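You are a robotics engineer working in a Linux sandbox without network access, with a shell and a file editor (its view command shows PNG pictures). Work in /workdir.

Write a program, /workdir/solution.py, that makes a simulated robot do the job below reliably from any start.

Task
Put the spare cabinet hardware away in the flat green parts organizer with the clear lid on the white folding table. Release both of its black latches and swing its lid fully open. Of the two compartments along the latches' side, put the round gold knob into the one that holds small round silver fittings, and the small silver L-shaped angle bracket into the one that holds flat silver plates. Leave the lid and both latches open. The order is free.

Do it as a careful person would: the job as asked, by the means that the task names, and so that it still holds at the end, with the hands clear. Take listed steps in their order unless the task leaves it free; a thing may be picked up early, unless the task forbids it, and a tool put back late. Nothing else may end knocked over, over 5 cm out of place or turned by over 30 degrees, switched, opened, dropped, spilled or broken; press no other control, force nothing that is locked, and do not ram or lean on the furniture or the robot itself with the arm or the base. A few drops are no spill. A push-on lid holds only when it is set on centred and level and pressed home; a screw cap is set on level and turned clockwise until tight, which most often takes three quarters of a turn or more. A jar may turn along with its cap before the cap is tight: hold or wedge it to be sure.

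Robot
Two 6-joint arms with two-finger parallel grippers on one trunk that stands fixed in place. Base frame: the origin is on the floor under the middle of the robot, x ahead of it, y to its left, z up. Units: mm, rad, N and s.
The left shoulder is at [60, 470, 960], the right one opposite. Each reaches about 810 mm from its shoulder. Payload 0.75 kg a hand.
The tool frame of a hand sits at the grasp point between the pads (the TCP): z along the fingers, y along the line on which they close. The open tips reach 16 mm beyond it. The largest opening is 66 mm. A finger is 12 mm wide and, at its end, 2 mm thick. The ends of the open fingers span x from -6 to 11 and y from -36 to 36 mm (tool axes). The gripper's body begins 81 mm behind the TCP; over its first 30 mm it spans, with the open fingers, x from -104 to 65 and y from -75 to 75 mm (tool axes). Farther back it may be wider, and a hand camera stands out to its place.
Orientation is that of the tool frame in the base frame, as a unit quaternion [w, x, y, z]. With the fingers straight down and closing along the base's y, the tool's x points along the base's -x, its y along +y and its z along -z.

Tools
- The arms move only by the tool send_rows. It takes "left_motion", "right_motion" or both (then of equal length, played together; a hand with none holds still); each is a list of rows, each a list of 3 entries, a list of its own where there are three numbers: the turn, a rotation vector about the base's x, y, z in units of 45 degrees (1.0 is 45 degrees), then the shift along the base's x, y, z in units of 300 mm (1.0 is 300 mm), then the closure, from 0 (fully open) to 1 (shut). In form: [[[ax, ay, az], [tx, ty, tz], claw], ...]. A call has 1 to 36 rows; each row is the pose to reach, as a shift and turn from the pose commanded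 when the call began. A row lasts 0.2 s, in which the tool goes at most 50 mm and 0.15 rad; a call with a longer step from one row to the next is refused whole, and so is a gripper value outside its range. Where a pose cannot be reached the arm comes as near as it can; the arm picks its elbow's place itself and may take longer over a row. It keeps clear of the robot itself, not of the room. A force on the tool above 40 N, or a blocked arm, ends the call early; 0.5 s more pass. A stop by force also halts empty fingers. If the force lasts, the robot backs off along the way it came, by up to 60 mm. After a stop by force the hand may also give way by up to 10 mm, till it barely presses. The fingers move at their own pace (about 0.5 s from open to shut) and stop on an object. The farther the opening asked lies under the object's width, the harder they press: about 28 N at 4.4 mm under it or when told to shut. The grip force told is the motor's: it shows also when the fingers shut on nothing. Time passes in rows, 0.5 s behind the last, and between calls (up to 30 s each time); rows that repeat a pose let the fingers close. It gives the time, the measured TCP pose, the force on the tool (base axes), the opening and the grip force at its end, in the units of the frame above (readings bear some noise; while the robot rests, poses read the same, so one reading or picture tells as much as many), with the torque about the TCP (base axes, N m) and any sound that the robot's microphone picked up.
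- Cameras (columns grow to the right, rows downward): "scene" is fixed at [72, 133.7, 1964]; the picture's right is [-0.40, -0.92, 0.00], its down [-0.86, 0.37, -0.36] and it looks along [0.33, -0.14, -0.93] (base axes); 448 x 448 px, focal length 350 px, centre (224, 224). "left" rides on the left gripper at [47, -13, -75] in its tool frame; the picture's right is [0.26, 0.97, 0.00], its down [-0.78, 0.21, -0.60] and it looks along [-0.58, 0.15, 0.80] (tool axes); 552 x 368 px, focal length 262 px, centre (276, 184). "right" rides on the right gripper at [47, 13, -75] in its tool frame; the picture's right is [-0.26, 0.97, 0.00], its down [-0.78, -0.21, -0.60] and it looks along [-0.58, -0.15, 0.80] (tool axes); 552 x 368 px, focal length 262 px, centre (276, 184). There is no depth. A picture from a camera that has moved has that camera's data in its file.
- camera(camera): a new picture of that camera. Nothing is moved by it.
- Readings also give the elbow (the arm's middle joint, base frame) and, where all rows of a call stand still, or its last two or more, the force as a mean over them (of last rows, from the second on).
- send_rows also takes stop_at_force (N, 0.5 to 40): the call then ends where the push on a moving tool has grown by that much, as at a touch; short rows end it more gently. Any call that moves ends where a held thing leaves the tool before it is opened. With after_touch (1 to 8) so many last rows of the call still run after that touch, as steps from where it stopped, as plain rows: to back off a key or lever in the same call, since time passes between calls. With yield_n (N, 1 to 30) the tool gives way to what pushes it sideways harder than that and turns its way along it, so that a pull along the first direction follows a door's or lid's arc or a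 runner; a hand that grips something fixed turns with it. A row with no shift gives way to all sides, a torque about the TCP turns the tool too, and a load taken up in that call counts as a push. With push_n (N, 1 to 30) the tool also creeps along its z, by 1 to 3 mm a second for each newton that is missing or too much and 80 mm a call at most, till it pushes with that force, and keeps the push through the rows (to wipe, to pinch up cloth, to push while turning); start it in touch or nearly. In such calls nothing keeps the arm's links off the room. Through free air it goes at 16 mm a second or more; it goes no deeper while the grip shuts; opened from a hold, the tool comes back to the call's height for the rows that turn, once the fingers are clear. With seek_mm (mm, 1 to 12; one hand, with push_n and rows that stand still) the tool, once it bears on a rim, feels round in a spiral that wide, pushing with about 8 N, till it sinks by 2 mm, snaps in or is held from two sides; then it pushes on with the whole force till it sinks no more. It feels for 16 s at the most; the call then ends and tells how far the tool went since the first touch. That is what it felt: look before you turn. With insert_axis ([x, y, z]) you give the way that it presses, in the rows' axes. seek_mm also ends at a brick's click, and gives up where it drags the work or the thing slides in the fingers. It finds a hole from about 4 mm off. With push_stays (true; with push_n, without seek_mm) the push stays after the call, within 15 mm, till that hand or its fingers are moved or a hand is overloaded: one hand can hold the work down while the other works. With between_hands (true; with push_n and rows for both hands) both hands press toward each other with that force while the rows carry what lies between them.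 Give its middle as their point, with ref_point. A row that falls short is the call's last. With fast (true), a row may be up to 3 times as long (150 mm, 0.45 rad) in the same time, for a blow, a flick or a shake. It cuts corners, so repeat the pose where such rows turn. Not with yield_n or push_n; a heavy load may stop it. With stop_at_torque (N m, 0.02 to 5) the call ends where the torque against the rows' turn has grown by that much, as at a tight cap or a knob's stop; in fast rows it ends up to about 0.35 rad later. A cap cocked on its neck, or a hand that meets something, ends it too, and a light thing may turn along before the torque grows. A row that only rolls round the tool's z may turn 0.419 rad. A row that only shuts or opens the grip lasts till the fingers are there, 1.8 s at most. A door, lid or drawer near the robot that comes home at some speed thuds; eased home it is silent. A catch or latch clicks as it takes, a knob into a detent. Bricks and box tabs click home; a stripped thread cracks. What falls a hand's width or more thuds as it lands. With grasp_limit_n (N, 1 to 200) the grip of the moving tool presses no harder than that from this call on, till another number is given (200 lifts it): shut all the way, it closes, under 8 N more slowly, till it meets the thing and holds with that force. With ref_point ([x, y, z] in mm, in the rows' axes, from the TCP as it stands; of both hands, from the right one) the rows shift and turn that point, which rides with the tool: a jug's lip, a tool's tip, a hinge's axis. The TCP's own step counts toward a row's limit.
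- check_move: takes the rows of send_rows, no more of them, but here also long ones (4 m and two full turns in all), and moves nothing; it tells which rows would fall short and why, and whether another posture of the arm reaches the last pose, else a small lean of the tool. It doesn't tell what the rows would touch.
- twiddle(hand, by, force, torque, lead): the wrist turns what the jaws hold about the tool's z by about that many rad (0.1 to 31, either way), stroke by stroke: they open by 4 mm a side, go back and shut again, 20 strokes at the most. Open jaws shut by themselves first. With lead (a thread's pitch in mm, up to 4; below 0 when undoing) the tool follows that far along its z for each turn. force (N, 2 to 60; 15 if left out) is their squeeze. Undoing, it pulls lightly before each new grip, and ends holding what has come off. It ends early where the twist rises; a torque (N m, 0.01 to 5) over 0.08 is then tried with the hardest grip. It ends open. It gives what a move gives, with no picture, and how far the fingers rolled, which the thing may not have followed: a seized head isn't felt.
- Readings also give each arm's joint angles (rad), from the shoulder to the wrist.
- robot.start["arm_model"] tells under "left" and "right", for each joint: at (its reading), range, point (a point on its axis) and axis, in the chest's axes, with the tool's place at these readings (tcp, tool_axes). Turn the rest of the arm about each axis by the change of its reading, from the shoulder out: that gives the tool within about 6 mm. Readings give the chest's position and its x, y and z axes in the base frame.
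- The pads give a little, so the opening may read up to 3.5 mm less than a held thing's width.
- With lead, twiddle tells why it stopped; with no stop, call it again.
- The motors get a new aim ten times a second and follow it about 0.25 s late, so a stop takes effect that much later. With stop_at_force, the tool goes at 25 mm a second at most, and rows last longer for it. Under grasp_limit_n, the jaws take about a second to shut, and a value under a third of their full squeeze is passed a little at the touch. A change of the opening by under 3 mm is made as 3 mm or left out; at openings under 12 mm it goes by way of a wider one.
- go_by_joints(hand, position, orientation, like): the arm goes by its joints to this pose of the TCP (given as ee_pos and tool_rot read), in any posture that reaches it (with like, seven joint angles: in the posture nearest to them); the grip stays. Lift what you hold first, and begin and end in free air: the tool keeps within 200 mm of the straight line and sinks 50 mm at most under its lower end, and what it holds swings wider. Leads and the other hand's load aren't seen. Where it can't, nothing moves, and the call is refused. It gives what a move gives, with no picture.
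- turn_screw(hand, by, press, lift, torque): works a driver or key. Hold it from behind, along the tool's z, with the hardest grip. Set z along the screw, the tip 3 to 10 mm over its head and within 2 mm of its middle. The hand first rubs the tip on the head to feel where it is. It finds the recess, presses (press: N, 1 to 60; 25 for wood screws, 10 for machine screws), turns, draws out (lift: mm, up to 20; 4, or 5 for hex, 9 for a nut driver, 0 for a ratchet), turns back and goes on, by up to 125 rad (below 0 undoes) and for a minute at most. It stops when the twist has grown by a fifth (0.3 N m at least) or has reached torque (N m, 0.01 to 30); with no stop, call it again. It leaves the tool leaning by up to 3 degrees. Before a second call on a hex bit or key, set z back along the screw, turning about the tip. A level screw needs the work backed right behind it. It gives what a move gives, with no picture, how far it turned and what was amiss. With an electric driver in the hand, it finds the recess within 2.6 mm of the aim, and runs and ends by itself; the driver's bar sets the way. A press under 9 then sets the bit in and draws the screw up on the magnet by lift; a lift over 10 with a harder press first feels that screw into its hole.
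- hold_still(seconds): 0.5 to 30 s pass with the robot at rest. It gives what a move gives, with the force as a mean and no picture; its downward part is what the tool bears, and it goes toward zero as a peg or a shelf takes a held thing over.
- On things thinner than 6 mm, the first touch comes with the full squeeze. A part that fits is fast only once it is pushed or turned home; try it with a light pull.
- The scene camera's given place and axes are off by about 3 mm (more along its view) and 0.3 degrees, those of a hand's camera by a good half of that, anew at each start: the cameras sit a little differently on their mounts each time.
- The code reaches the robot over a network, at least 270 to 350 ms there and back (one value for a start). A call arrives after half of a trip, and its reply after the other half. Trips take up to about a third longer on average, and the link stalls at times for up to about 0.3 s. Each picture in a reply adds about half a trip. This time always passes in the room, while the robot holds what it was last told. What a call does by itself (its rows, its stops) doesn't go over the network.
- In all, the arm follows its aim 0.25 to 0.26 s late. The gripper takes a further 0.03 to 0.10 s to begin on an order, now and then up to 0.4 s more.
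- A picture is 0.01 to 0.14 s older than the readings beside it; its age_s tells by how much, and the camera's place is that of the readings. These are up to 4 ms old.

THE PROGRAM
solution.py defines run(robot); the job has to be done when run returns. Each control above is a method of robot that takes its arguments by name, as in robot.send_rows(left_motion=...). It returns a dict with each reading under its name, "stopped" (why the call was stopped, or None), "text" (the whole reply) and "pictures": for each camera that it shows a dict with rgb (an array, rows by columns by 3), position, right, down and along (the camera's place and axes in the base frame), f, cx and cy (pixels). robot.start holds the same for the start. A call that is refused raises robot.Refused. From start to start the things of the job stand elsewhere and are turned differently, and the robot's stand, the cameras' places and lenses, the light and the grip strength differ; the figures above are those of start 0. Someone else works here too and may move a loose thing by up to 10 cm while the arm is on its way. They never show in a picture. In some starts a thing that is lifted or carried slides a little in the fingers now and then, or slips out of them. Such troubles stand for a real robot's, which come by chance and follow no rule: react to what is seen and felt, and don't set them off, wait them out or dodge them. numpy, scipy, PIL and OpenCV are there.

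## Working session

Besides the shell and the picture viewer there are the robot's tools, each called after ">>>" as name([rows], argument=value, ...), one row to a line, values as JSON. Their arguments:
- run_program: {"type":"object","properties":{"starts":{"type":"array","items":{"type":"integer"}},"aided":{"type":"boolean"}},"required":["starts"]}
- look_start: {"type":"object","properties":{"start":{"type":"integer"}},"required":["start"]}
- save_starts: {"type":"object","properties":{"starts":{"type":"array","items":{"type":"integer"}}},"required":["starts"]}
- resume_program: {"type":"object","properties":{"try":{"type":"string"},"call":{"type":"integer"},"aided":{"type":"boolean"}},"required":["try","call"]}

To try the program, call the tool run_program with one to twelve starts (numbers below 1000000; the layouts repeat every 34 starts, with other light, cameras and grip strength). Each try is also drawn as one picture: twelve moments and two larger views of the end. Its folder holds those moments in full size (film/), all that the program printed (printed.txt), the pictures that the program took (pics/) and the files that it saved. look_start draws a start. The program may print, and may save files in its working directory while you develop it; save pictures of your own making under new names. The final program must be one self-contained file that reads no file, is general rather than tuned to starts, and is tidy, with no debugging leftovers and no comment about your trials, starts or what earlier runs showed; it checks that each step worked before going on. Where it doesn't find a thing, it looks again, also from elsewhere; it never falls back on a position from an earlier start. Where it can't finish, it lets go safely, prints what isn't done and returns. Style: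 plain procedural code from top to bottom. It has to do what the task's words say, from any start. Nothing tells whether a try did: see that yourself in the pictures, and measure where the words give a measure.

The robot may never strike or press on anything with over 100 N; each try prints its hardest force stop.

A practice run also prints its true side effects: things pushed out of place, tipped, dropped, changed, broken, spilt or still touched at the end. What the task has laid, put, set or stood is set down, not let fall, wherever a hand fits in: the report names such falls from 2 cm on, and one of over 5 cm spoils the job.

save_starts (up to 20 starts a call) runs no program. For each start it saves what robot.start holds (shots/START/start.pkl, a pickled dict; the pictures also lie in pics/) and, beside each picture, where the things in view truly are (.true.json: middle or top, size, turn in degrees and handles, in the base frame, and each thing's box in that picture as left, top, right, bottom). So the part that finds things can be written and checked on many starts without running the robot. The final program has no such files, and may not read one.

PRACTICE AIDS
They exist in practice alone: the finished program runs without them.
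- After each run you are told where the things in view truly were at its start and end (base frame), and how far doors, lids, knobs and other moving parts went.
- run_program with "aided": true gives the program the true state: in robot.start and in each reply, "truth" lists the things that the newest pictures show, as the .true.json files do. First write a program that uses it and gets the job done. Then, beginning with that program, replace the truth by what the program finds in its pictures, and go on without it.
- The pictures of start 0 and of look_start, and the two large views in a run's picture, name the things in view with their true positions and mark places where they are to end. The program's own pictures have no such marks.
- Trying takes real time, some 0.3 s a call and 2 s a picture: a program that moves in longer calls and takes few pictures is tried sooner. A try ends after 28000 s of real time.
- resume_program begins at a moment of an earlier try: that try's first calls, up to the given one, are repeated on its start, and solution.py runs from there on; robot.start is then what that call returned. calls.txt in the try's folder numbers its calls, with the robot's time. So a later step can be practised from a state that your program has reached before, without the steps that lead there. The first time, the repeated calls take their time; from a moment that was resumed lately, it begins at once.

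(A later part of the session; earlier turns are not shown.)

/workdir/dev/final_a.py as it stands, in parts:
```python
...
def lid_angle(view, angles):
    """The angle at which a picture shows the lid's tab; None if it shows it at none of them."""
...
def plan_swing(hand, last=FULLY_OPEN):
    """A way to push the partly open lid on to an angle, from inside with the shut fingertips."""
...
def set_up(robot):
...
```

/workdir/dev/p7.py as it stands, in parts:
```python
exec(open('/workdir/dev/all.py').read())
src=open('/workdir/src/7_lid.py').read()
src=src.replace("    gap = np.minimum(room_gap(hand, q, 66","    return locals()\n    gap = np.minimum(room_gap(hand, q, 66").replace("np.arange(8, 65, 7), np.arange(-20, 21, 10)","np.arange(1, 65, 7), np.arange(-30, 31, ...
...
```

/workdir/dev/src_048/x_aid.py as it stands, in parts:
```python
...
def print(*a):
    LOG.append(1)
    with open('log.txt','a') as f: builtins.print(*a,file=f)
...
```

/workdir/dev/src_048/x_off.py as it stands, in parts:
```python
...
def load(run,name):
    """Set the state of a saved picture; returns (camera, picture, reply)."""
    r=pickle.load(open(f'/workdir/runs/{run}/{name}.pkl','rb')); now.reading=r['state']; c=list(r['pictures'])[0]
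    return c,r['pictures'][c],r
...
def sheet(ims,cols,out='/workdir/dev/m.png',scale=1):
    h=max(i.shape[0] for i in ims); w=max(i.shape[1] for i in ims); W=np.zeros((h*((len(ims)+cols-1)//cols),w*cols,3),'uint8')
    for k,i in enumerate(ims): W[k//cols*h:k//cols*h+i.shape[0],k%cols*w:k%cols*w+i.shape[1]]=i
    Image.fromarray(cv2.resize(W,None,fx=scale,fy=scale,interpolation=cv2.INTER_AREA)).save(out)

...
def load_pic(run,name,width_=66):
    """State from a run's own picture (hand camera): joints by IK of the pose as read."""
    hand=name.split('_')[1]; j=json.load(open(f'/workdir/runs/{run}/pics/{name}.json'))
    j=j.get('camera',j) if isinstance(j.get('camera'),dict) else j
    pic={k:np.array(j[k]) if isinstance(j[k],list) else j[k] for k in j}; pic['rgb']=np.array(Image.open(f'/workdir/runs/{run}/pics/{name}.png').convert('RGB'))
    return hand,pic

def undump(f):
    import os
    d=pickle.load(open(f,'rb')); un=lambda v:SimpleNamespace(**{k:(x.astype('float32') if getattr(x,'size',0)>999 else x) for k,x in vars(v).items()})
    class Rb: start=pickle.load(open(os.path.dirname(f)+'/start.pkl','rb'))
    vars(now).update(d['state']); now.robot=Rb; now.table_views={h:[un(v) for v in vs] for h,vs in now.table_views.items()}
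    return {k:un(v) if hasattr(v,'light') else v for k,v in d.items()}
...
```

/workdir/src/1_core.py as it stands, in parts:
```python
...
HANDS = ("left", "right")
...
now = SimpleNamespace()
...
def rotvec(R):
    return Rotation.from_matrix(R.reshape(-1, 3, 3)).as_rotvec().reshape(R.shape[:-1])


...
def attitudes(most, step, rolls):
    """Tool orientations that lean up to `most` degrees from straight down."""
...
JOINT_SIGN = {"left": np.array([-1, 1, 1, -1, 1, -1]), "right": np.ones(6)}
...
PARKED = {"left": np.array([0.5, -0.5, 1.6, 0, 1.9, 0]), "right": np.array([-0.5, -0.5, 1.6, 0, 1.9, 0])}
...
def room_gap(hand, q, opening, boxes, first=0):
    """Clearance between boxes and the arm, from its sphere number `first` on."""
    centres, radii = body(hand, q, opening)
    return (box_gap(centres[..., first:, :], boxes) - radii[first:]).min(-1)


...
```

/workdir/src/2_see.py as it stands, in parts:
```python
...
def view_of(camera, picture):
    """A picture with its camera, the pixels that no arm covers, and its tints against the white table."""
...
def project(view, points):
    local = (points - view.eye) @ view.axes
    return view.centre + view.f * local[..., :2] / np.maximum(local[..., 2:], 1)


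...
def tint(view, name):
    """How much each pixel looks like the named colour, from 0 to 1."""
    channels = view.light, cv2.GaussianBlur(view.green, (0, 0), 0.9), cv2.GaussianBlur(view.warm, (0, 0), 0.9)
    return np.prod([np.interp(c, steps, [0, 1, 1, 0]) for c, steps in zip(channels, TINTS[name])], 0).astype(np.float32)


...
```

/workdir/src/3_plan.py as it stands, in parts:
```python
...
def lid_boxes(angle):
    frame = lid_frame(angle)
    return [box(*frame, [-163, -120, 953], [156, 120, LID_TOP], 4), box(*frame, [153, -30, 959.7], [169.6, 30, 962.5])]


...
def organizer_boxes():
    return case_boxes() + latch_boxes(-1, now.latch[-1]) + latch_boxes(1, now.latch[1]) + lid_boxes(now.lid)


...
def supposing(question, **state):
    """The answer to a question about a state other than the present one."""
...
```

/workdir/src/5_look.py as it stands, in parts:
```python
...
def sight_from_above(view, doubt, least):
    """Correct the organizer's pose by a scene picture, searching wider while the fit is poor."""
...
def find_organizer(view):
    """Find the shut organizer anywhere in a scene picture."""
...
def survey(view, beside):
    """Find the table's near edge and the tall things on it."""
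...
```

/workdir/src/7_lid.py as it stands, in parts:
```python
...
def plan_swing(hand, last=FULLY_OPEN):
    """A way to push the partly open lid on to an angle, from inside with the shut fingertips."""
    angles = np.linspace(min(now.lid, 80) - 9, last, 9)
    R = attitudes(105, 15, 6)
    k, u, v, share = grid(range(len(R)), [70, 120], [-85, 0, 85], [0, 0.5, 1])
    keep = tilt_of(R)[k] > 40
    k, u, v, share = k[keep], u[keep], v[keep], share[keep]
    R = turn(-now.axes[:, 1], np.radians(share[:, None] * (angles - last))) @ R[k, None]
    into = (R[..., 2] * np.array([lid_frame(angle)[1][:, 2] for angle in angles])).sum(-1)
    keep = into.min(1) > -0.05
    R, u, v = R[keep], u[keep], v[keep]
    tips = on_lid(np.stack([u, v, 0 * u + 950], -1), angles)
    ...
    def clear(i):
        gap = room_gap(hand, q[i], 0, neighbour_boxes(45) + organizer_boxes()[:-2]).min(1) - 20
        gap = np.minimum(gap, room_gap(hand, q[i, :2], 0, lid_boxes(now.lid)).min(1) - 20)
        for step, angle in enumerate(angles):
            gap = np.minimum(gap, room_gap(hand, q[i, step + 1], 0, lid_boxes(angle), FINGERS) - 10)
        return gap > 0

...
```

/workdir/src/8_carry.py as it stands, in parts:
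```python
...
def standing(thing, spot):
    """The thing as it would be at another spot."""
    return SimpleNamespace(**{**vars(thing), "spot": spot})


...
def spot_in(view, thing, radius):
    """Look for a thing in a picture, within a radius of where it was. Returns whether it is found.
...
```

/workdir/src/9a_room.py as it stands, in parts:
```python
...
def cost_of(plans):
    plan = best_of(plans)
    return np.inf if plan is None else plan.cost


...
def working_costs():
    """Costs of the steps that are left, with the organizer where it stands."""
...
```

```bash
cd /workdir; ls runs/049_start1023/pics | grep png | tr '\n' ' ' | sed 's/\.png//g' | cut -c1-3000; echo; awk '{printf "%s:%s:%s ", $1,$2,substr($4,1,2)}' runs/049_start1023/calls.txt | cut -c1000-5200; cat runs/049_start1023/pics/$(ls runs/049_start1023/pics | grep json | sed -n 30p) | head -c 700
```

```text
000_left 000_right 000_scene 001_scene 005_scene 006_scene 008_right 011_right 013_right 016_right 019_right 024_left 026_left 029_scene 031_right 034_right 038_left 042_left 059_left 062_scene 065_left 069_left 088_left 101_scene 111_scene 121_scene 133_scene 143_scene 153_scene 155_right 169_right 171_right 183_right 185_right 201_right 203_right 214_right 217_scene 219_left 221_left 223_scene 233_scene 234_scene 236_left 239_left 253_left 255_scene 257_left 260_left 272_left 282_scene 284_left 286_left 301_scene 302_scene 304_left 306_left 309_scene 311_left 313_left 315_left 318_scene 320_left 322_left 325_scene 327_left 329_left 332_scene 334_left 336_left 339_scene 341_left 343_left 346_scene 348_left 350_left 352_left 355_scene 357_left 359_left 366_scene 367_scene 369_left 371_left 373_scene 375_left 377_left 379_scene 381_left 383_left 385_scene 387_left 389_left 391_scene 393_left 395_left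 397_scene 399_left 401_left 403_scene 405_left 407_left 409_scene 411_left 413_left 415_left 417_scene 419_left 421_left 423_scene 425_left 427_left 433_scene 434_scene 436_left 438_left 440_scene 442_left 444_left 446_scene 448_left 450_left 452_scene 454_left 456_left 458_scene 460_left 462_left 464_scene 466_left 468_left 470_left 472_left 474_scene 476_left 478_left 480_scene 482_left 484_left 486_scene 488_left 490_left 492_left 494_scene 496_left 498_left 504_scene 505_scene 507_left 509_left 511_scene 513_left 515_left 517_scene 519_left 521_left 523_scene 525_left 527_left 529_scene 531_left 533_left 535_left 537_scene 539_left 541_left 543_scene 545_left 547_left 549_scene 551_left 553_left 555_left 557_scene 559_left 561_left 563_left 565_scene 567_left 569_left 575_scene 584_scene 586_scene 595_scene 597_scene 606_scene 608_scene 617_scene 619_scene 627_scene 629_scene 637_scene 639_scene 647_scene 649_scene 650_scene 658_scene 660_scene 669_scene 671_scene 679_scene 681_scene 689_scene 691_scene 699_scene 701_scene 709_scene 711_scene 720_scene 722_scene 

191.6:go 89:195.4:se 90:195.7:ca 91:201.5:se 92:202.5:se 93:204.5:se 94:208.2:se 95:209.3:se 96:210.6:se 97:211.7:go 98:215.5:se 99:215.9:ca 100:221.0:se 101:222.2:se 102:224.2:se 103:226.2:se 104:227.4:se 105:228.7:se 106:229.9:se 107:231.1:se 108:232.1:go 109:235.6:se 110:235.9:ca 111:240.8:se 112:242.0:se 113:244.1:se 114:245.5:se 115:246.7:se 116:247.9:se 117:248.9:go 118:252.2:se 119:252.5:ca 120:258.1:se 121:259.1:se 122:261.1:se 123:262.5:se 124:263.6:se 125:264.8:se 126:265.8:go 127:269.7:se 128:269.9:ca 129:274.2:se 130:274.5:ca 131:276.5:se 132:277.5:se 133:279.7:se 134:281.1:se 135:282.5:se 136:283.9:se 137:285.3:se 138:286.8:se 139:288.8:se 140:290.0:se 141:291.1:go 142:292.5:se 143:292.8:ca 144:295.4:se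 145:295.7:ca 146:297.6:se 147:298.7:se 148:299.7:se 149:301.1:se 150:302.1:se 151:303.1:se 152:304.2:se 153:305.4:se 154:306.5:go 155:308.0:se 156:308.3:ca 157:315.1:se 158:315.4:ca 159:317.3:se 160:318.3:se 161:319.3:se 162:321.5:se 163:322.9:se 164:324.3:se 165:325.7:se 166:327.1:se 167:328.5:se 168:330.5:se 169:331.7:se 170:332.8:go 171:334.1:se 172:334.4:ca 173:337.0:se 174:337.3:ca 175:339.1:se 176:340.3:se 177:341.3:se 178:342.8:se 179:343.8:se 180:344.8:se 181:345.8:se 182:347.0:se 183:348.0:go 184:349.5:se 185:349.8:ca 186:357.0:se 187:357.3:ca 188:362.3:se 189:362.6:ca 190:364.5:se 191:364.8:ca 192:371.4:se 193:371.7:ca 194:382.6:se 195:383.8:se 196:385.7:se 197:387.1:se 198:388.5:se 199:389.8:se 200:390.8:go 201:394.1:se 202:394.3:ca 203:395.2:ca 204:402.9:se 205:403.2:ca 206:405.1:se 207:406.1:se 208:406.4:ca 209:408.1:se 210:409.3:se 211:410.9:se 212:412.1:se 213:413.5:se 214:414.6:se 215:415.9:se 216:416.9:se 217:417.9:se 218:419.1:se 219:420.7:se 220:422.3:se 221:422.6:ca 222:427.1:se 223:427.4:ca 224:434.1:se 225:434.3:ca 226:436.2:se 227:437.2:se 228:437.5:ca 229:439.1:se 230:440.5:se 231:442.1:se 232:443.3:se 233:444.8:se 234:445.8:se 235:446.8:se 236:448.0:se 237:449.6:se 238:451.0:se 239:451.3:ca 240:458.4:se 241:462.2:se 242:463.2:se 243:465.2:se 244:466.6:se 245:467.8:se 246:469.0:se 247:470.0:go 248:473.9:se 249:474.1:ca 250:478.9:se 251:479.2:ca 252:480.7:se 253:481.0:ca 254:482.5:se 255:483.5:se 256:484.5:se 257:485.5:se 258:486.5:se 259:487.7:se 260:488.7:se 261:489.7:se 262:491.6:se 263:493.5:se 264:494.9:se 265:496.1:se 266:500.6:se 267:500.8:ca 268:502.6:ca 269:507.3:se 270:507.6:ca 271:509.6:se 272:509.9:ca 273:543.8:se 274:544.1:ca 275:548.7:se 276:549.0:ca 277:550.9:se 278:551.2:ca 279:557.0:se 280:557.3:ca 281:591.2:se 282:591.5:ca 283:596.1:se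 284:596.4:ca 285:598.4:se 286:598.7:ca 287:632.7:se 288:633.0:ca 289:637.8:se 290:638.0:ca 291:640.1:se 292:640.4:ca 293:674.4:se 294:674.6:ca 295:679.3:se 296:679.6:ca 297:681.6:se 298:681.9:ca 299:715.8:se 300:716.1:ca 301:720.8:se 302:721.0:ca 303:723.0:se 304:723.3:ca 305:757.4:se 306:757.8:ca 307:762.3:se 308:762.6:ca 309:764.6:se 310:764.9:ca 311:770.7:se 312:771.0:ca 313:805.0:se 314:805.3:ca 315:809.9:se 316:810.1:ca 317:812.2:se 318:812.5:ca 319:844.0:se 320:845.1:go 321:846.7:se 322:847.7:go 323:851.5:se 324:851.8:ca 325:852.5:ca 326:857.2:se 327:857.5:ca 328:859.5:se 329:859.8:ca 330:893.8:se 331:894.1:ca 332:898.7:se 333:899.0:ca 334:901.0:se 335:901.2:ca 336:935.1:se 337:935.4:ca 338:940.0:se 339:940.3:ca 340:942.2:se 341:942.5:ca 342:976.5:se 343:976.8:ca 344:981.3:se 345:981.6:ca 346:983.5:se 347:983.9:ca 348:1017.8:se 349:1018.2:ca 350:1022.8:se 351:1023.0:ca 352:1025.0:se 353:1025.3:ca 354:1059.2:se 355:1059.6:ca 356:1064.1:se 357:1064.4:ca 358:1066.3:se 359:1066.6:ca 360:1100.6:se 361:1100.9:ca 362:1105.4:se 363:1105.7:ca 364:1107.7:se 365:1107.9:ca 366:1141.9:se 367:1142.2:ca 368:1146.7:se 369:1147.1:ca 370:1149.0:se 371:1149.3:ca 372:1154.8:se 373:1155.1:ca 374:1189.2:se 375:1189.5:ca 376:1194.1:se 377:1194.4:ca 378:1196.4:se 379:1196.7:ca 380:1230.6:se 381:1231.0:ca 382:1235.5:se 383:1235.8:ca 384:1237.8:se 385:1238.1:ca 386:1269.7:se 387:1270.7:go 388:1272.3:se 389:1273.3:go 390:1277.1:se 391:1277.4:ca 392:1278.3:ca 393:1282.8:se 394:1283.1:ca 395:1285.0:se 396:1285.3:ca 397:1319.3:se 398:1319.6:ca 399:1324.2:se 400:1324.5:ca 401:1326.4:se 402:1326.7:ca 403:1360.7:se 404:1361.0:ca 405:1365.5:se 406:1365.8:ca 407:1367.8
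{"position": [309.1, -89.3, 1122.2], "right": [0.2934, 0.95, 0.1065], "down": [0.7463, -0.2973, 0.5956], "along": [0.5975, -0.0952, -0.7962], "f": 262.4, "cx": 276.0, "cy": 184.0, "age_s": 0.038}
```

```bash
cd /workdir; cat > dev/sheet.py <<'EOF'
import sys
from PIL import Image, ImageDraw
d=sys.argv[1]; names=sys.argv[2:]
W,H=400,290; cols=4
S=Image.new('RGB',(W*cols,H*((len(names)+cols-1)//cols)))
for i,n in enumerate(names):
    im=Image.open(f'{d}/pics/{n}.png').convert('RGB')
    if 'scene' in n: im=im.crop((90,110,390,328))
    im=im.resize((W,int(W*im.height/im.width)),Image.LANCZOS)
    ImageDraw.Draw(im).text((3,3),n,fill=(255,255,0)); S.paste(im,(W*(i%cols),H*(i//cols)))
S.save('/workdir/dev/sheet0.png')
EOF
python dev/sheet.py runs/049_start1023 000_scene 101_scene 153_scene 217_scene 223_scene 233_scene 255_scene 282_scene 284_left 286_left 301_scene 302_scene 304_left 306_left 309_scene 575_scene
```

```text
(no output)
```

View /workdir/dev/sheet0.png

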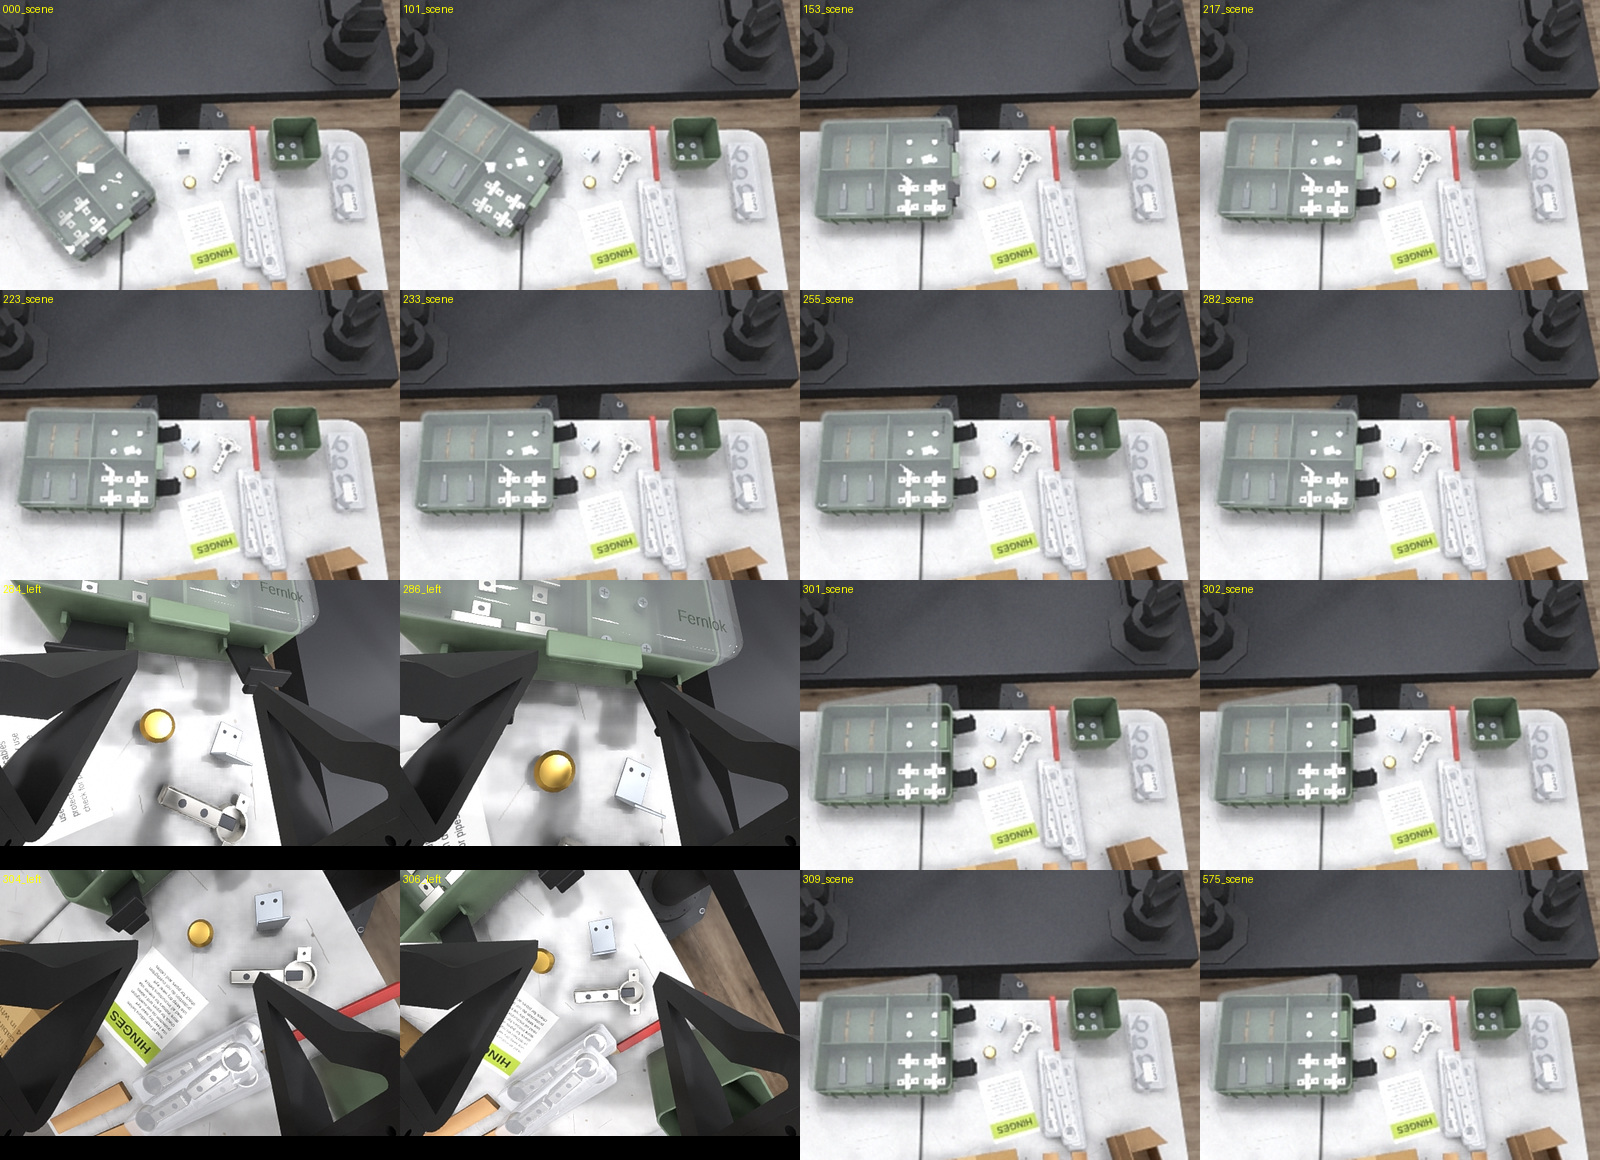

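```bash
cd /workdir; cat src/x_off.py; ls shots | tr '\n' ' '; ls runs | grep -E "start(3|37|71)$"; grep -h -E "swing|lift|lid angle|raised" runs/048_start37/log.txt | cut -c1-200
```

```text
import json
print=builtins.print
def layout(i):
    class Rb: start=pickle.load(open(f'/workdir/shots/{i}/start.pkl','rb'))
    begin(Rb)
    r={'truth':json.load(open(f'/workdir/shots/{i}/pics/000_scene.true.json'))['things']}
    now.origin,now.axes=true_org(r); now.latch={-1:0.,1:0.}; now.lid=0
    d=truth(r,'impact driver')
    now.driver=None
    if d: now.driver=np.array(d['centre'][:2]+[TABLE,np.radians(d['yaw'])])
    else: now.driver=np.array({4:[430,-200],6:[380,-150],12:[380,-50],18:[430,-100]}.get(i%34,[0,0])+[TABLE,.1745])
    r0={'truth':json.load(open(f'/workdir/shots/{i%34}/pics/000_scene.true.json'))['things']}
    if not d and truth(r0,'impact driver'): d=truth(r0,'impact driver'); now.driver=np.array(d['centre'][:2]+[TABLE,np.radians(d['yaw'])])
    now.cup=np.array(truth(r0,'green parts cup')['centre'][:2]+[TABLE,0.]); now.edge=now.cup[0]-76
    return r

def load(run,name):
    """Set the state of a saved picture; returns (camera, picture, reply)."""
    r=pickle.load(open(f'/workdir/runs/{run}/{name}.pkl','rb')); now.reading=r['state']; c=list(r['pictures'])[0]
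    return c,r['pictures'][c],r
def draw(view,marks,pts=None,s=2,extra=None):
    im=rgb_of(view); im=cv2.resize(im,None,fx=s,fy=s,interpolation=cv2.INTER_CUBIC)
    px=project(view,marks.points if pts is None else pts)
    for p,k in zip(px,marks.kind): cv2.circle(im,tuple(np.round(((p+.5)*s-.5)*8).astype(int).tolist()),7,[(255,0,0),(255,0,255),(0,0,255),(255,255,0),(255,0,0)][k],-1,shift=3)
    if extra: cv2.putText(im,extra,(5,20),0,0.6,(255,255,0),2)
    return im
def sheet(ims,cols,out='/workdir/dev/m.png',scale=1):
    h=max(i.shape[0] for i in ims); w=max(i.shape[1] for i in ims); W=np.zeros((h*((len(ims)+cols-1)//cols),w*cols,3),'uint8')
    for k,i in enumerate(ims): W[k//cols*h:k//cols*h+i.shape[0],k%cols*w:k%cols*w+i.shape[1]]=i
    Image.fromarray(cv2.resize(W,None,fx=scale,fy=scale,interpolation=cv2.INTER_AREA)).save(out)

def rgb_of(view):
    g=view.light+view.green*2/3; m=view.light-view.green/3
    return np.clip(np.exp(np.stack([m+view.warm/2,g,m-view.warm/2],-1))*230-20,0,255).astype('uint8')
def wrap(a): return (a+180)%360-180
def true_things(r):
    k,b=loose_things()
    for t,n in((k,'brass cabinet knob'),(b,'angle bracket')):
        x=truth(r,n); t.spot=np.array(x['centre'][:2]+[TABLE,np.radians(x['yaw'])])
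    k.side,b.side=1,-1
    return [k,b]
def load_pic(run,name,width_=66):
    """State from a run's own picture (hand camera): joints by IK of the pose as read."""
    hand=name.split('_')[1]; j=json.load(open(f'/workdir/runs/{run}/pics/{name}.json'))
    j=j.get('camera',j) if isinstance(j.get('camera'),dict) else j
    pic={k:np.array(j[k]) if isinstance(j[k],list) else j[k] for k in j}; pic['rgb']=np.array(Image.open(f'/workdir/runs/{run}/pics/{name}.png').convert('RGB'))
    return hand,pic

def undump(f):
    import os
    d=pickle.load(open(f,'rb')); un=lambda v:SimpleNamespace(**{k:(x.astype('float32') if getattr(x,'size',0)>999 else x) for k,x in vars(v).items()})
    class Rb: start=pickle.load(open(os.path.dirname(f)+'/start.pkl','rb'))
    vars(now).update(d['state']); now.robot=Rb; now.table_views={h:[un(v) for v in vs] for h,vs in now.table_views.items()}
    return {k:un(v) if hasattr(v,'light') else v for k,v in d.items()}
def dump(*a,**k): pass
def dump_spot(*a): pass
0 1 10 100 101 11 12 13 14 15 16 17 18 19 2 20 21 22 23 24 25 26 27 28 29 3 30 31 32 33 34 35 36 37 38 39 4 40 41 42 43 44 45 46 47 48 49 5 50 51 52 53 54 55 56 57 58 59 6 60 61 62 63 64 65 66 67 68 69 7 70 71 72 73 74 75 76 77 78 79 8 80 81 82 83 84 85 86 87 88 89 9 90 91 92 93 94 95 96 97 98 99 014_start3
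029_start3
030_start3
031_start37
032_start37
038_start37
039_start37
043_start37
048_start37
    lift left 28.30 ('tilt', np.int64(52)) ('roll', np.int64(-1)) ('last', np.float64(20.0))
    lid angle 0.00 0.87 1.00 0.87
    lift left 30.42 ('tilt', np.int64(52)) ('roll', np.int64(-1)) ('last', np.float64(20.0))
raised left t 446.1 tip [ 133.1    1.  1056. ] F [-22.4, 21.3, -11.7] w 59.8   
    lid angle 20.00 0.96 20.00 0.96
    swing right 26.14 ('last', 104.5) ('u', np.int64(120)) ('v', np.int64(85))
    lid angle 104.00 1.00 104.00 1.00
    lid angle 102.00 1.00 101.00 1.00
```

>>> save_starts(starts=[1023])

```text
shots/1023: start.pkl, pics/000_scene.true.json, pics/000_right.true.json, pics/000_left.true.json
```

```bash
cd /workdir; export OMP_NUM_THREADS=1; cat > dev/w1.py <<'EOF'
class Rb: start=pickle.load(open('/workdir/shots/1023/start.pkl','rb'))
set_up(Rb)
v0=view_of('scene',Rb.start['pictures']['scene']); find_organizer(v0); survey(v0,now.beside); now.home=now.origin,now.axes
print('home',now.origin,np.degrees(rotvec(now.axes)[2]),'edge',now.edge,'driver',now.driver,'cup',now.cup)
for h in HANDS: now.reading=dict(now.reading); now.reading[h+'_joint angles']=np.insert(PARKED[h]*JOINT_SIGN[h],2,0).tolist()
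_,pic=load_pic('049_start1023','282_scene'); v=view_of('scene',pic); now.latch={-1:60,1:60}; find_organizer(v)
_,pic=load_pic('049_start1023','309_scene'); v=view_of('scene',pic); now.lid=20; sight_from_above(v,8,.48); now.lid=lid_angle(v,np.arange(0,60,.5))
print('now',now.origin,np.degrees(rotvec(now.axes)[2]),now.lid)
for t,s in zip(now.things,([444,15,880,0],[366,35,880,np.radians(-117)])): t.spot=np.array(s,float)
for lid in (18,19,20,22,25,30):
    print(lid,[supposing(lambda:cost_of([plan_swing(h,104.5)]),lid=lid) for h in HANDS])
print(list(working_costs()))
for name in ('101','153','217','233','282'):
    _,pic=load_pic('049_start1023',name+'_scene'); v=view_of('scene',pic); now.latch={-1:60*(name>'2'),1:60*(name>'2')}; now.lid=0; find_organizer(v)
    print(name,now.origin,np.degrees(rotvec(now.axes)[2]),[[supposing(lambda:round(cost_of([plan_swing(h,104.5)])if np.isfinite(cost_of([plan_swing(h,104.5)])) else -1),lid=lid,latch={-1:60,1:60}) for h in HANDS] for lid in (18,20,25)],np.round(list(working_costs()),1).tolist())
EOF
cat src/[0-9]*.py src/x_aid.py src/x_off.py dev/w1.py > /tmp/t.py; time python /tmp/t.py 2>&1 | grep -v "^    "
```

```text
home [ 436.9 -242.7    0. ] 41.0569155329942 edge 298.0 driver [ 429.9 -498.6  880.     0.1] cup [360.  264.  880.   -0.1]
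now [ 419.6 -222.2    0. ] 89.00278234239404 16.0
18 [inf, np.float64(26.642849482284397)]
19 [inf, np.float64(26.591576388504873)]
20 [inf, np.float64(26.540178429039393)]
22 [inf, np.float64(25.012141510948837)]
25 [inf, np.float64(24.832802251783583)]
30 [inf, np.float64(23.140061546896526)]
[0, np.float64(7.852955898612185), 0, np.float64(32.94586680939984), np.int64(0), np.float64(0.292608863023192), np.int64(0), np.float64(0.8408143227864238), np.float64(5.317056280445503)]
101 [ 398.6 -231.7    0. ] 55.063277240473276 [[-1, -1], [-1, -1], [-1, -1]] [0.0, 77.3, 0.0, 4.9, 0.0, 28.0, 0.0, 24.3, inf, 0.0, 35.3, 0.0, inf, inf]
153 [ 411.3 -222.     0. ] 89.64167875220785 [[-1, 28], [-1, 26], [-1, 26]] [0.0, 6.8, 0.0, 35.0, 0.0, 14.0, 0.0, 2.6, 17.2, 0.0, 0.3, 0.0, 0.3, 5.3]
217 [ 412.1 -212.6    0. ] 87.23725467801323 [[-1, 27], [-1, 27], [-1, 26]] [0.0, 0.3, 0.0, 35.7, 18.1, 0.0, 0.3, 0.0, 0.9, 5.4]
233 [ 415.  -221.4    0. ] 89.22831487773861 [[-1, 27], [-1, 26], [-1, 25]] [0.0, 6.7, 0.0, 33.4, 18.5, 0.0, 0.3, 0.0, 0.6, 5.2]
282 [ 413.1 -214.5    0. ] 87.08241855736037 [[-1, 27], [-1, 27], [-1, 26]] [0.0, 2.7, 0.0, 34.5, 19.2, 0.0, 0.3, 0.0, 0.9, 5.4]
real	0m21.251s
user	0m20.949s
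sys	0m0.332s
```

```bash
cd /workdir; export OMP_NUM_THREADS=1; grep -h -A6 "^raised" runs/0[2-4]*/log.txt | grep -E "TRUE.* lid" | sed -E 's/.* lid (-?[0-9]+).*/\1/' | sort -n | uniq -c | tr '\n' ';'; echo; grep -h -E "lid angle" runs/0[3-4]*/log.txt | awk '$3<60{print int($3)}' | sort -n | uniq -c | tr '\n' ';'; echo; grep -h "^    lift" runs/04*/log.txt | grep -o "'last', np.float64([0-9]*" | sort | uniq -c
cat > dev/w2.py <<'EOF'
class Rb: start=pickle.load(open('/workdir/shots/1023/start.pkl','rb'))
set_up(Rb)
v0=view_of('scene',Rb.start['pictures']['scene']); find_organizer(v0); survey(v0,now.beside); now.home=now.origin,now.axes
for h in HANDS: now.reading=dict(now.reading); now.reading[h+'_joint angles']=np.insert(PARKED[h]*JOINT_SIGN[h],2,0).tolist()
_,pic=load_pic('049_start1023','282_scene'); v=view_of('scene',pic); now.latch={-1:60,1:60}; find_organizer(v)
for t,s in zip(now.things,([444,15,880,0],[366,35,880,np.radians(-117)])): t.spot=np.array(s,float)
for name in ('282_scene','309_scene','304_left','306_left','311_left','313_left','315_left'):
    c,pic=load_pic('049_start1023',name); v=view_of('scene',pic); v.close=c!='scene'
    print(name)
    for t in now.things: spot_in(v,standing(t,t.spot),80)
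EOF
cat src/[0-9]*.py src/x_aid.py src/x_off.py dev/w2.py > /tmp/t.py; time python /tmp/t.py 2>&1 | grep -v "above\|organizer"
```

```text
      1 -0;      8 19;      4 20;      1 22;      2 26;      4 27;     10 28;      1 29;      4 30;      2 34;      2 35;     21 36;     10 37;     12 38;      1 99;      2 100;      1 101;      9 102;      4 103;     10 104;     44 105;
     12 0;      2 1;      7 2;     21 3;      5 4;      1 8;      2 17;      6 18;      3 19;      2 20;      1 22;      1 24;      5 26;      4 27;      2 28;      1 29;      1 33;      2 34;     15 35;     10 36;      2 37;
      6 'last', np.float64(20
     40 'last', np.float64(28
     22 'last', np.float64(36
282_scene
    spot knob [448.   26.3 880.    0. ] -243.37 
    spot bracket [335.9 -31.3 880.    4.7] -77.96 
309_scene
    spot knob [448.   25.7 880.    0.3] -248.00 
    spot bracket [333.6 -35.4 880.    3.2] -95.21 
304_left
    spot knob [437.9  21.  880.    0.6] 515.38 
    spot bracket [361.3  47.  880.    4.2] 683.65 
306_left
    spot knob [436.   21.7 880.    0.3] 330.85 
    spot bracket [360.6  47.3 880.    4.2] 605.51 
311_left
    spot knob [437.4  21.7 880.    0.9] 527.16 
    spot bracket [360.9  47.  880.    4.2] 659.58 
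313_left
    spot knob [435.4  20.8 880.    0.2] 285.50 
    spot bracket [361.2  46.3 880.    4.1] 137.73 
    spot bracket [349.9  50.2 880.    2.4] -11.19 tipped
315_left
    spot knob [433.3  24.  880.   -0.4] 510.47 
    spot bracket [359.4  48.1 880.    4.2] 310.24 
real	0m7.561s
user	0m7.327s
sys	0m0.180s
```

```bash
cd /workdir; export OMP_NUM_THREADS=1; cat > dev/w3.py <<'EOF'
class Rb: start=pickle.load(open('/workdir/shots/1023/start.pkl','rb'))
set_up(Rb)
v0=view_of('scene',Rb.start['pictures']['scene']); find_organizer(v0); survey(v0,now.beside); now.home=now.origin,now.axes
for h in HANDS: now.reading=dict(now.reading); now.reading[h+'_joint angles']=np.insert(PARKED[h]*JOINT_SIGN[h],2,0).tolist()
ims=[]
for name in ('001_scene','282_scene'):
    c,pic=load_pic('049_start1023',name); v=view_of('scene',pic); now.latch={-1:60*(name>'2'),1:60*(name>'2')}; find_organizer(v)
    for t,s in zip(now.things,([444,15,880,0],[366,35,880,np.radians(-117)])): t.spot=np.array(s,float); spot_in(v,t,80)
    px=project(v,np.array([444,15,900.])).round().astype(int); print(px, pic['rgb'][px[1]-2:px[1]+3,px[0]-2:px[0]+3].reshape(-1,3)[::3].tolist())
    crop=lambda a:cv2.resize(a[px[1]-45:px[1]+25,px[0]-35:px[0]+35],None,fx=5,fy=5,interpolation=0)
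    g=lambda a:np.repeat(np.uint8(255*np.clip(a,0,1))[...,None],3,-1)
    ims+=[crop(pic['rgb']),crop(g(tint(v,'gold'))),crop(g(tint(v,'steel'))),crop(g(v.clear))]
    print(v.light[px[1],px[0]],v.green[px[1],px[0]],v.warm[px[1],px[0]])
sheet(ims,4)
EOF
cat src/[0-9]*.py src/x_aid.py src/x_off.py dev/w3.py > /tmp/t.py; time python /tmp/t.py 2>&1 | grep -v "above\|organizer"
```

```text
    spot knob [448.   25.7 880.    0.3] -249.98 
    spot bracket [299.9  40.5 880.    2.9] -152.21 
[230 247] [[214, 202, 185], [255, 255, 247], [255, 249, 235], [255, 255, 245], [255, 255, 246], [159, 150, 135], [255, 255, 239], [216, 209, 190], [255, 252, 209]]
0.026194414 0.020662546 0.045190334
    spot knob [448.   26.3 880.    0. ] -243.37 
    spot bracket [335.9 -31.3 880.    4.7] -77.96 
[230 247] [[207, 196, 177], [255, 255, 245], [255, 249, 234], [255, 254, 240], [255, 255, 247], [155, 146, 132], [255, 255, 237], [215, 206, 188], [255, 252, 204]]
0.024398169 0.019131899 0.04024744
real	0m4.694s
user	0m4.370s
sys	0m0.275s
```

View /workdir/dev/m.png

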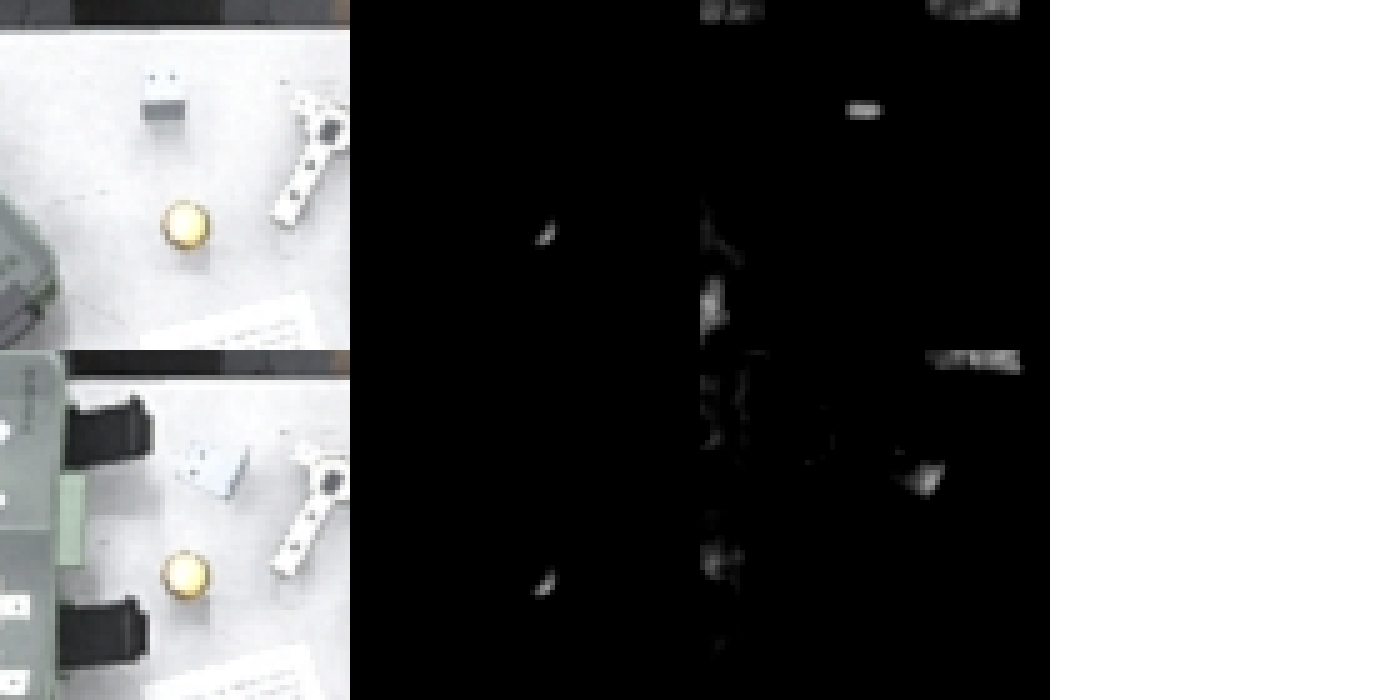

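```bash
cd /workdir; export OMP_NUM_THREADS=1; python - <<'EOF'
def sub(f,a,b,n=1):
    s=open(f).read(); assert s.count(a)==n,(f,a,s.count(a)); open(f,'w').write(s.replace(a,b))
sub('src/7_lid.py','''    angles = np.linspace(min(now.lid, 80) - 9, last, 9)
    R = attitudes(105, 15, 6)''','''    angles = np.linspace(np.interp(now.lid, [12, 20, 80], [7, 11, 71]), last, 9)
    spare = np.interp(now.lid, [12, 20], [6, 20])
    R = attitudes(105, 15, 6)''')
sub('src/7_lid.py','''organizer_boxes()[:-2]).min(1) - 20
        gap = np.minimum(gap, room_gap(hand, q[i, :2], 0, lid_boxes(now.lid)).min(1) - 20)''','''organizer_boxes()[:-2]).min(1)
        gap = np.minimum(gap, room_gap(hand, q[i, :2], 0, lid_boxes(now.lid)).min(1)) - spare''')
EOF
cat > dev/w4.py <<'EOF'
class Rb: start=pickle.load(open('/workdir/shots/1023/start.pkl','rb'))
set_up(Rb)
v0=view_of('scene',Rb.start['pictures']['scene']); find_organizer(v0); survey(v0,now.beside); now.home=now.origin,now.axes
_,pic=load_pic('049_start1023','282_scene'); v=view_of('scene',pic); now.latch={-1:60,1:60}; find_organizer(v)
def row(): return [int(min(supposing(lambda:cost_of([plan_swing(h,104.5) for h in HANDS]),lid=lid),999)) for lid in (12,13,14,16,18,20,28,36,50,65,80,95)]
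print(row())
import glob,re
for f in sorted(glob.glob('/workdir/runs/04[38]*/place*.pkl'))[::3]:
    d=undump(f); vars(now).update(d['final']); print(f[14:],row())
EOF
cat src/[0-9]*.py src/x_aid.py src/x_off.py dev/w4.py > /tmp/t.py; time python /tmp/t.py 2>&1 | grep -v "above\|organizer"
```

```text
[27, 27, 26, 26, 26, 26, 24, 23, 16, 14, 12, 12]
043_start28/place012.pkl [23, 23, 23, 23, 23, 23, 21, 15, 14, 12, 11, 11]
043_start30/place013.pkl [31, 31, 31, 30, 30, 30, 29, 26, 22, 20, 15, 15]
043_start31/place096.pkl [24, 24, 24, 24, 24, 24, 22, 22, 21, 18, 17, 17]
043_start37/place096.pkl [26, 26, 25, 25, 25, 25, 24, 22, 16, 14, 12, 12]
043_start37/place134.pkl [26, 26, 25, 25, 25, 25, 24, 22, 16, 14, 12, 12]
043_start60/place013.pkl [39, 39, 39, 39, 39, 39, 37, 36, 33, 17, 15, 15]
043_start82/place027.pkl [33, 33, 33, 33, 30, 30, 30, 29, 21, 20, 15, 15]
048_start37/place121.pkl [26, 26, 26, 26, 26, 26, 24, 22, 16, 14, 12, 12]
048_start58/place034.pkl [32, 32, 29, 29, 29, 29, 28, 27, 21, 16, 14, 14]
048_start60/place025.pkl [38, 38, 38, 38, 38, 38, 37, 36, 33, 17, 15, 15]
real	0m33.534s
user	0m33.230s
sys	0m0.204s
```

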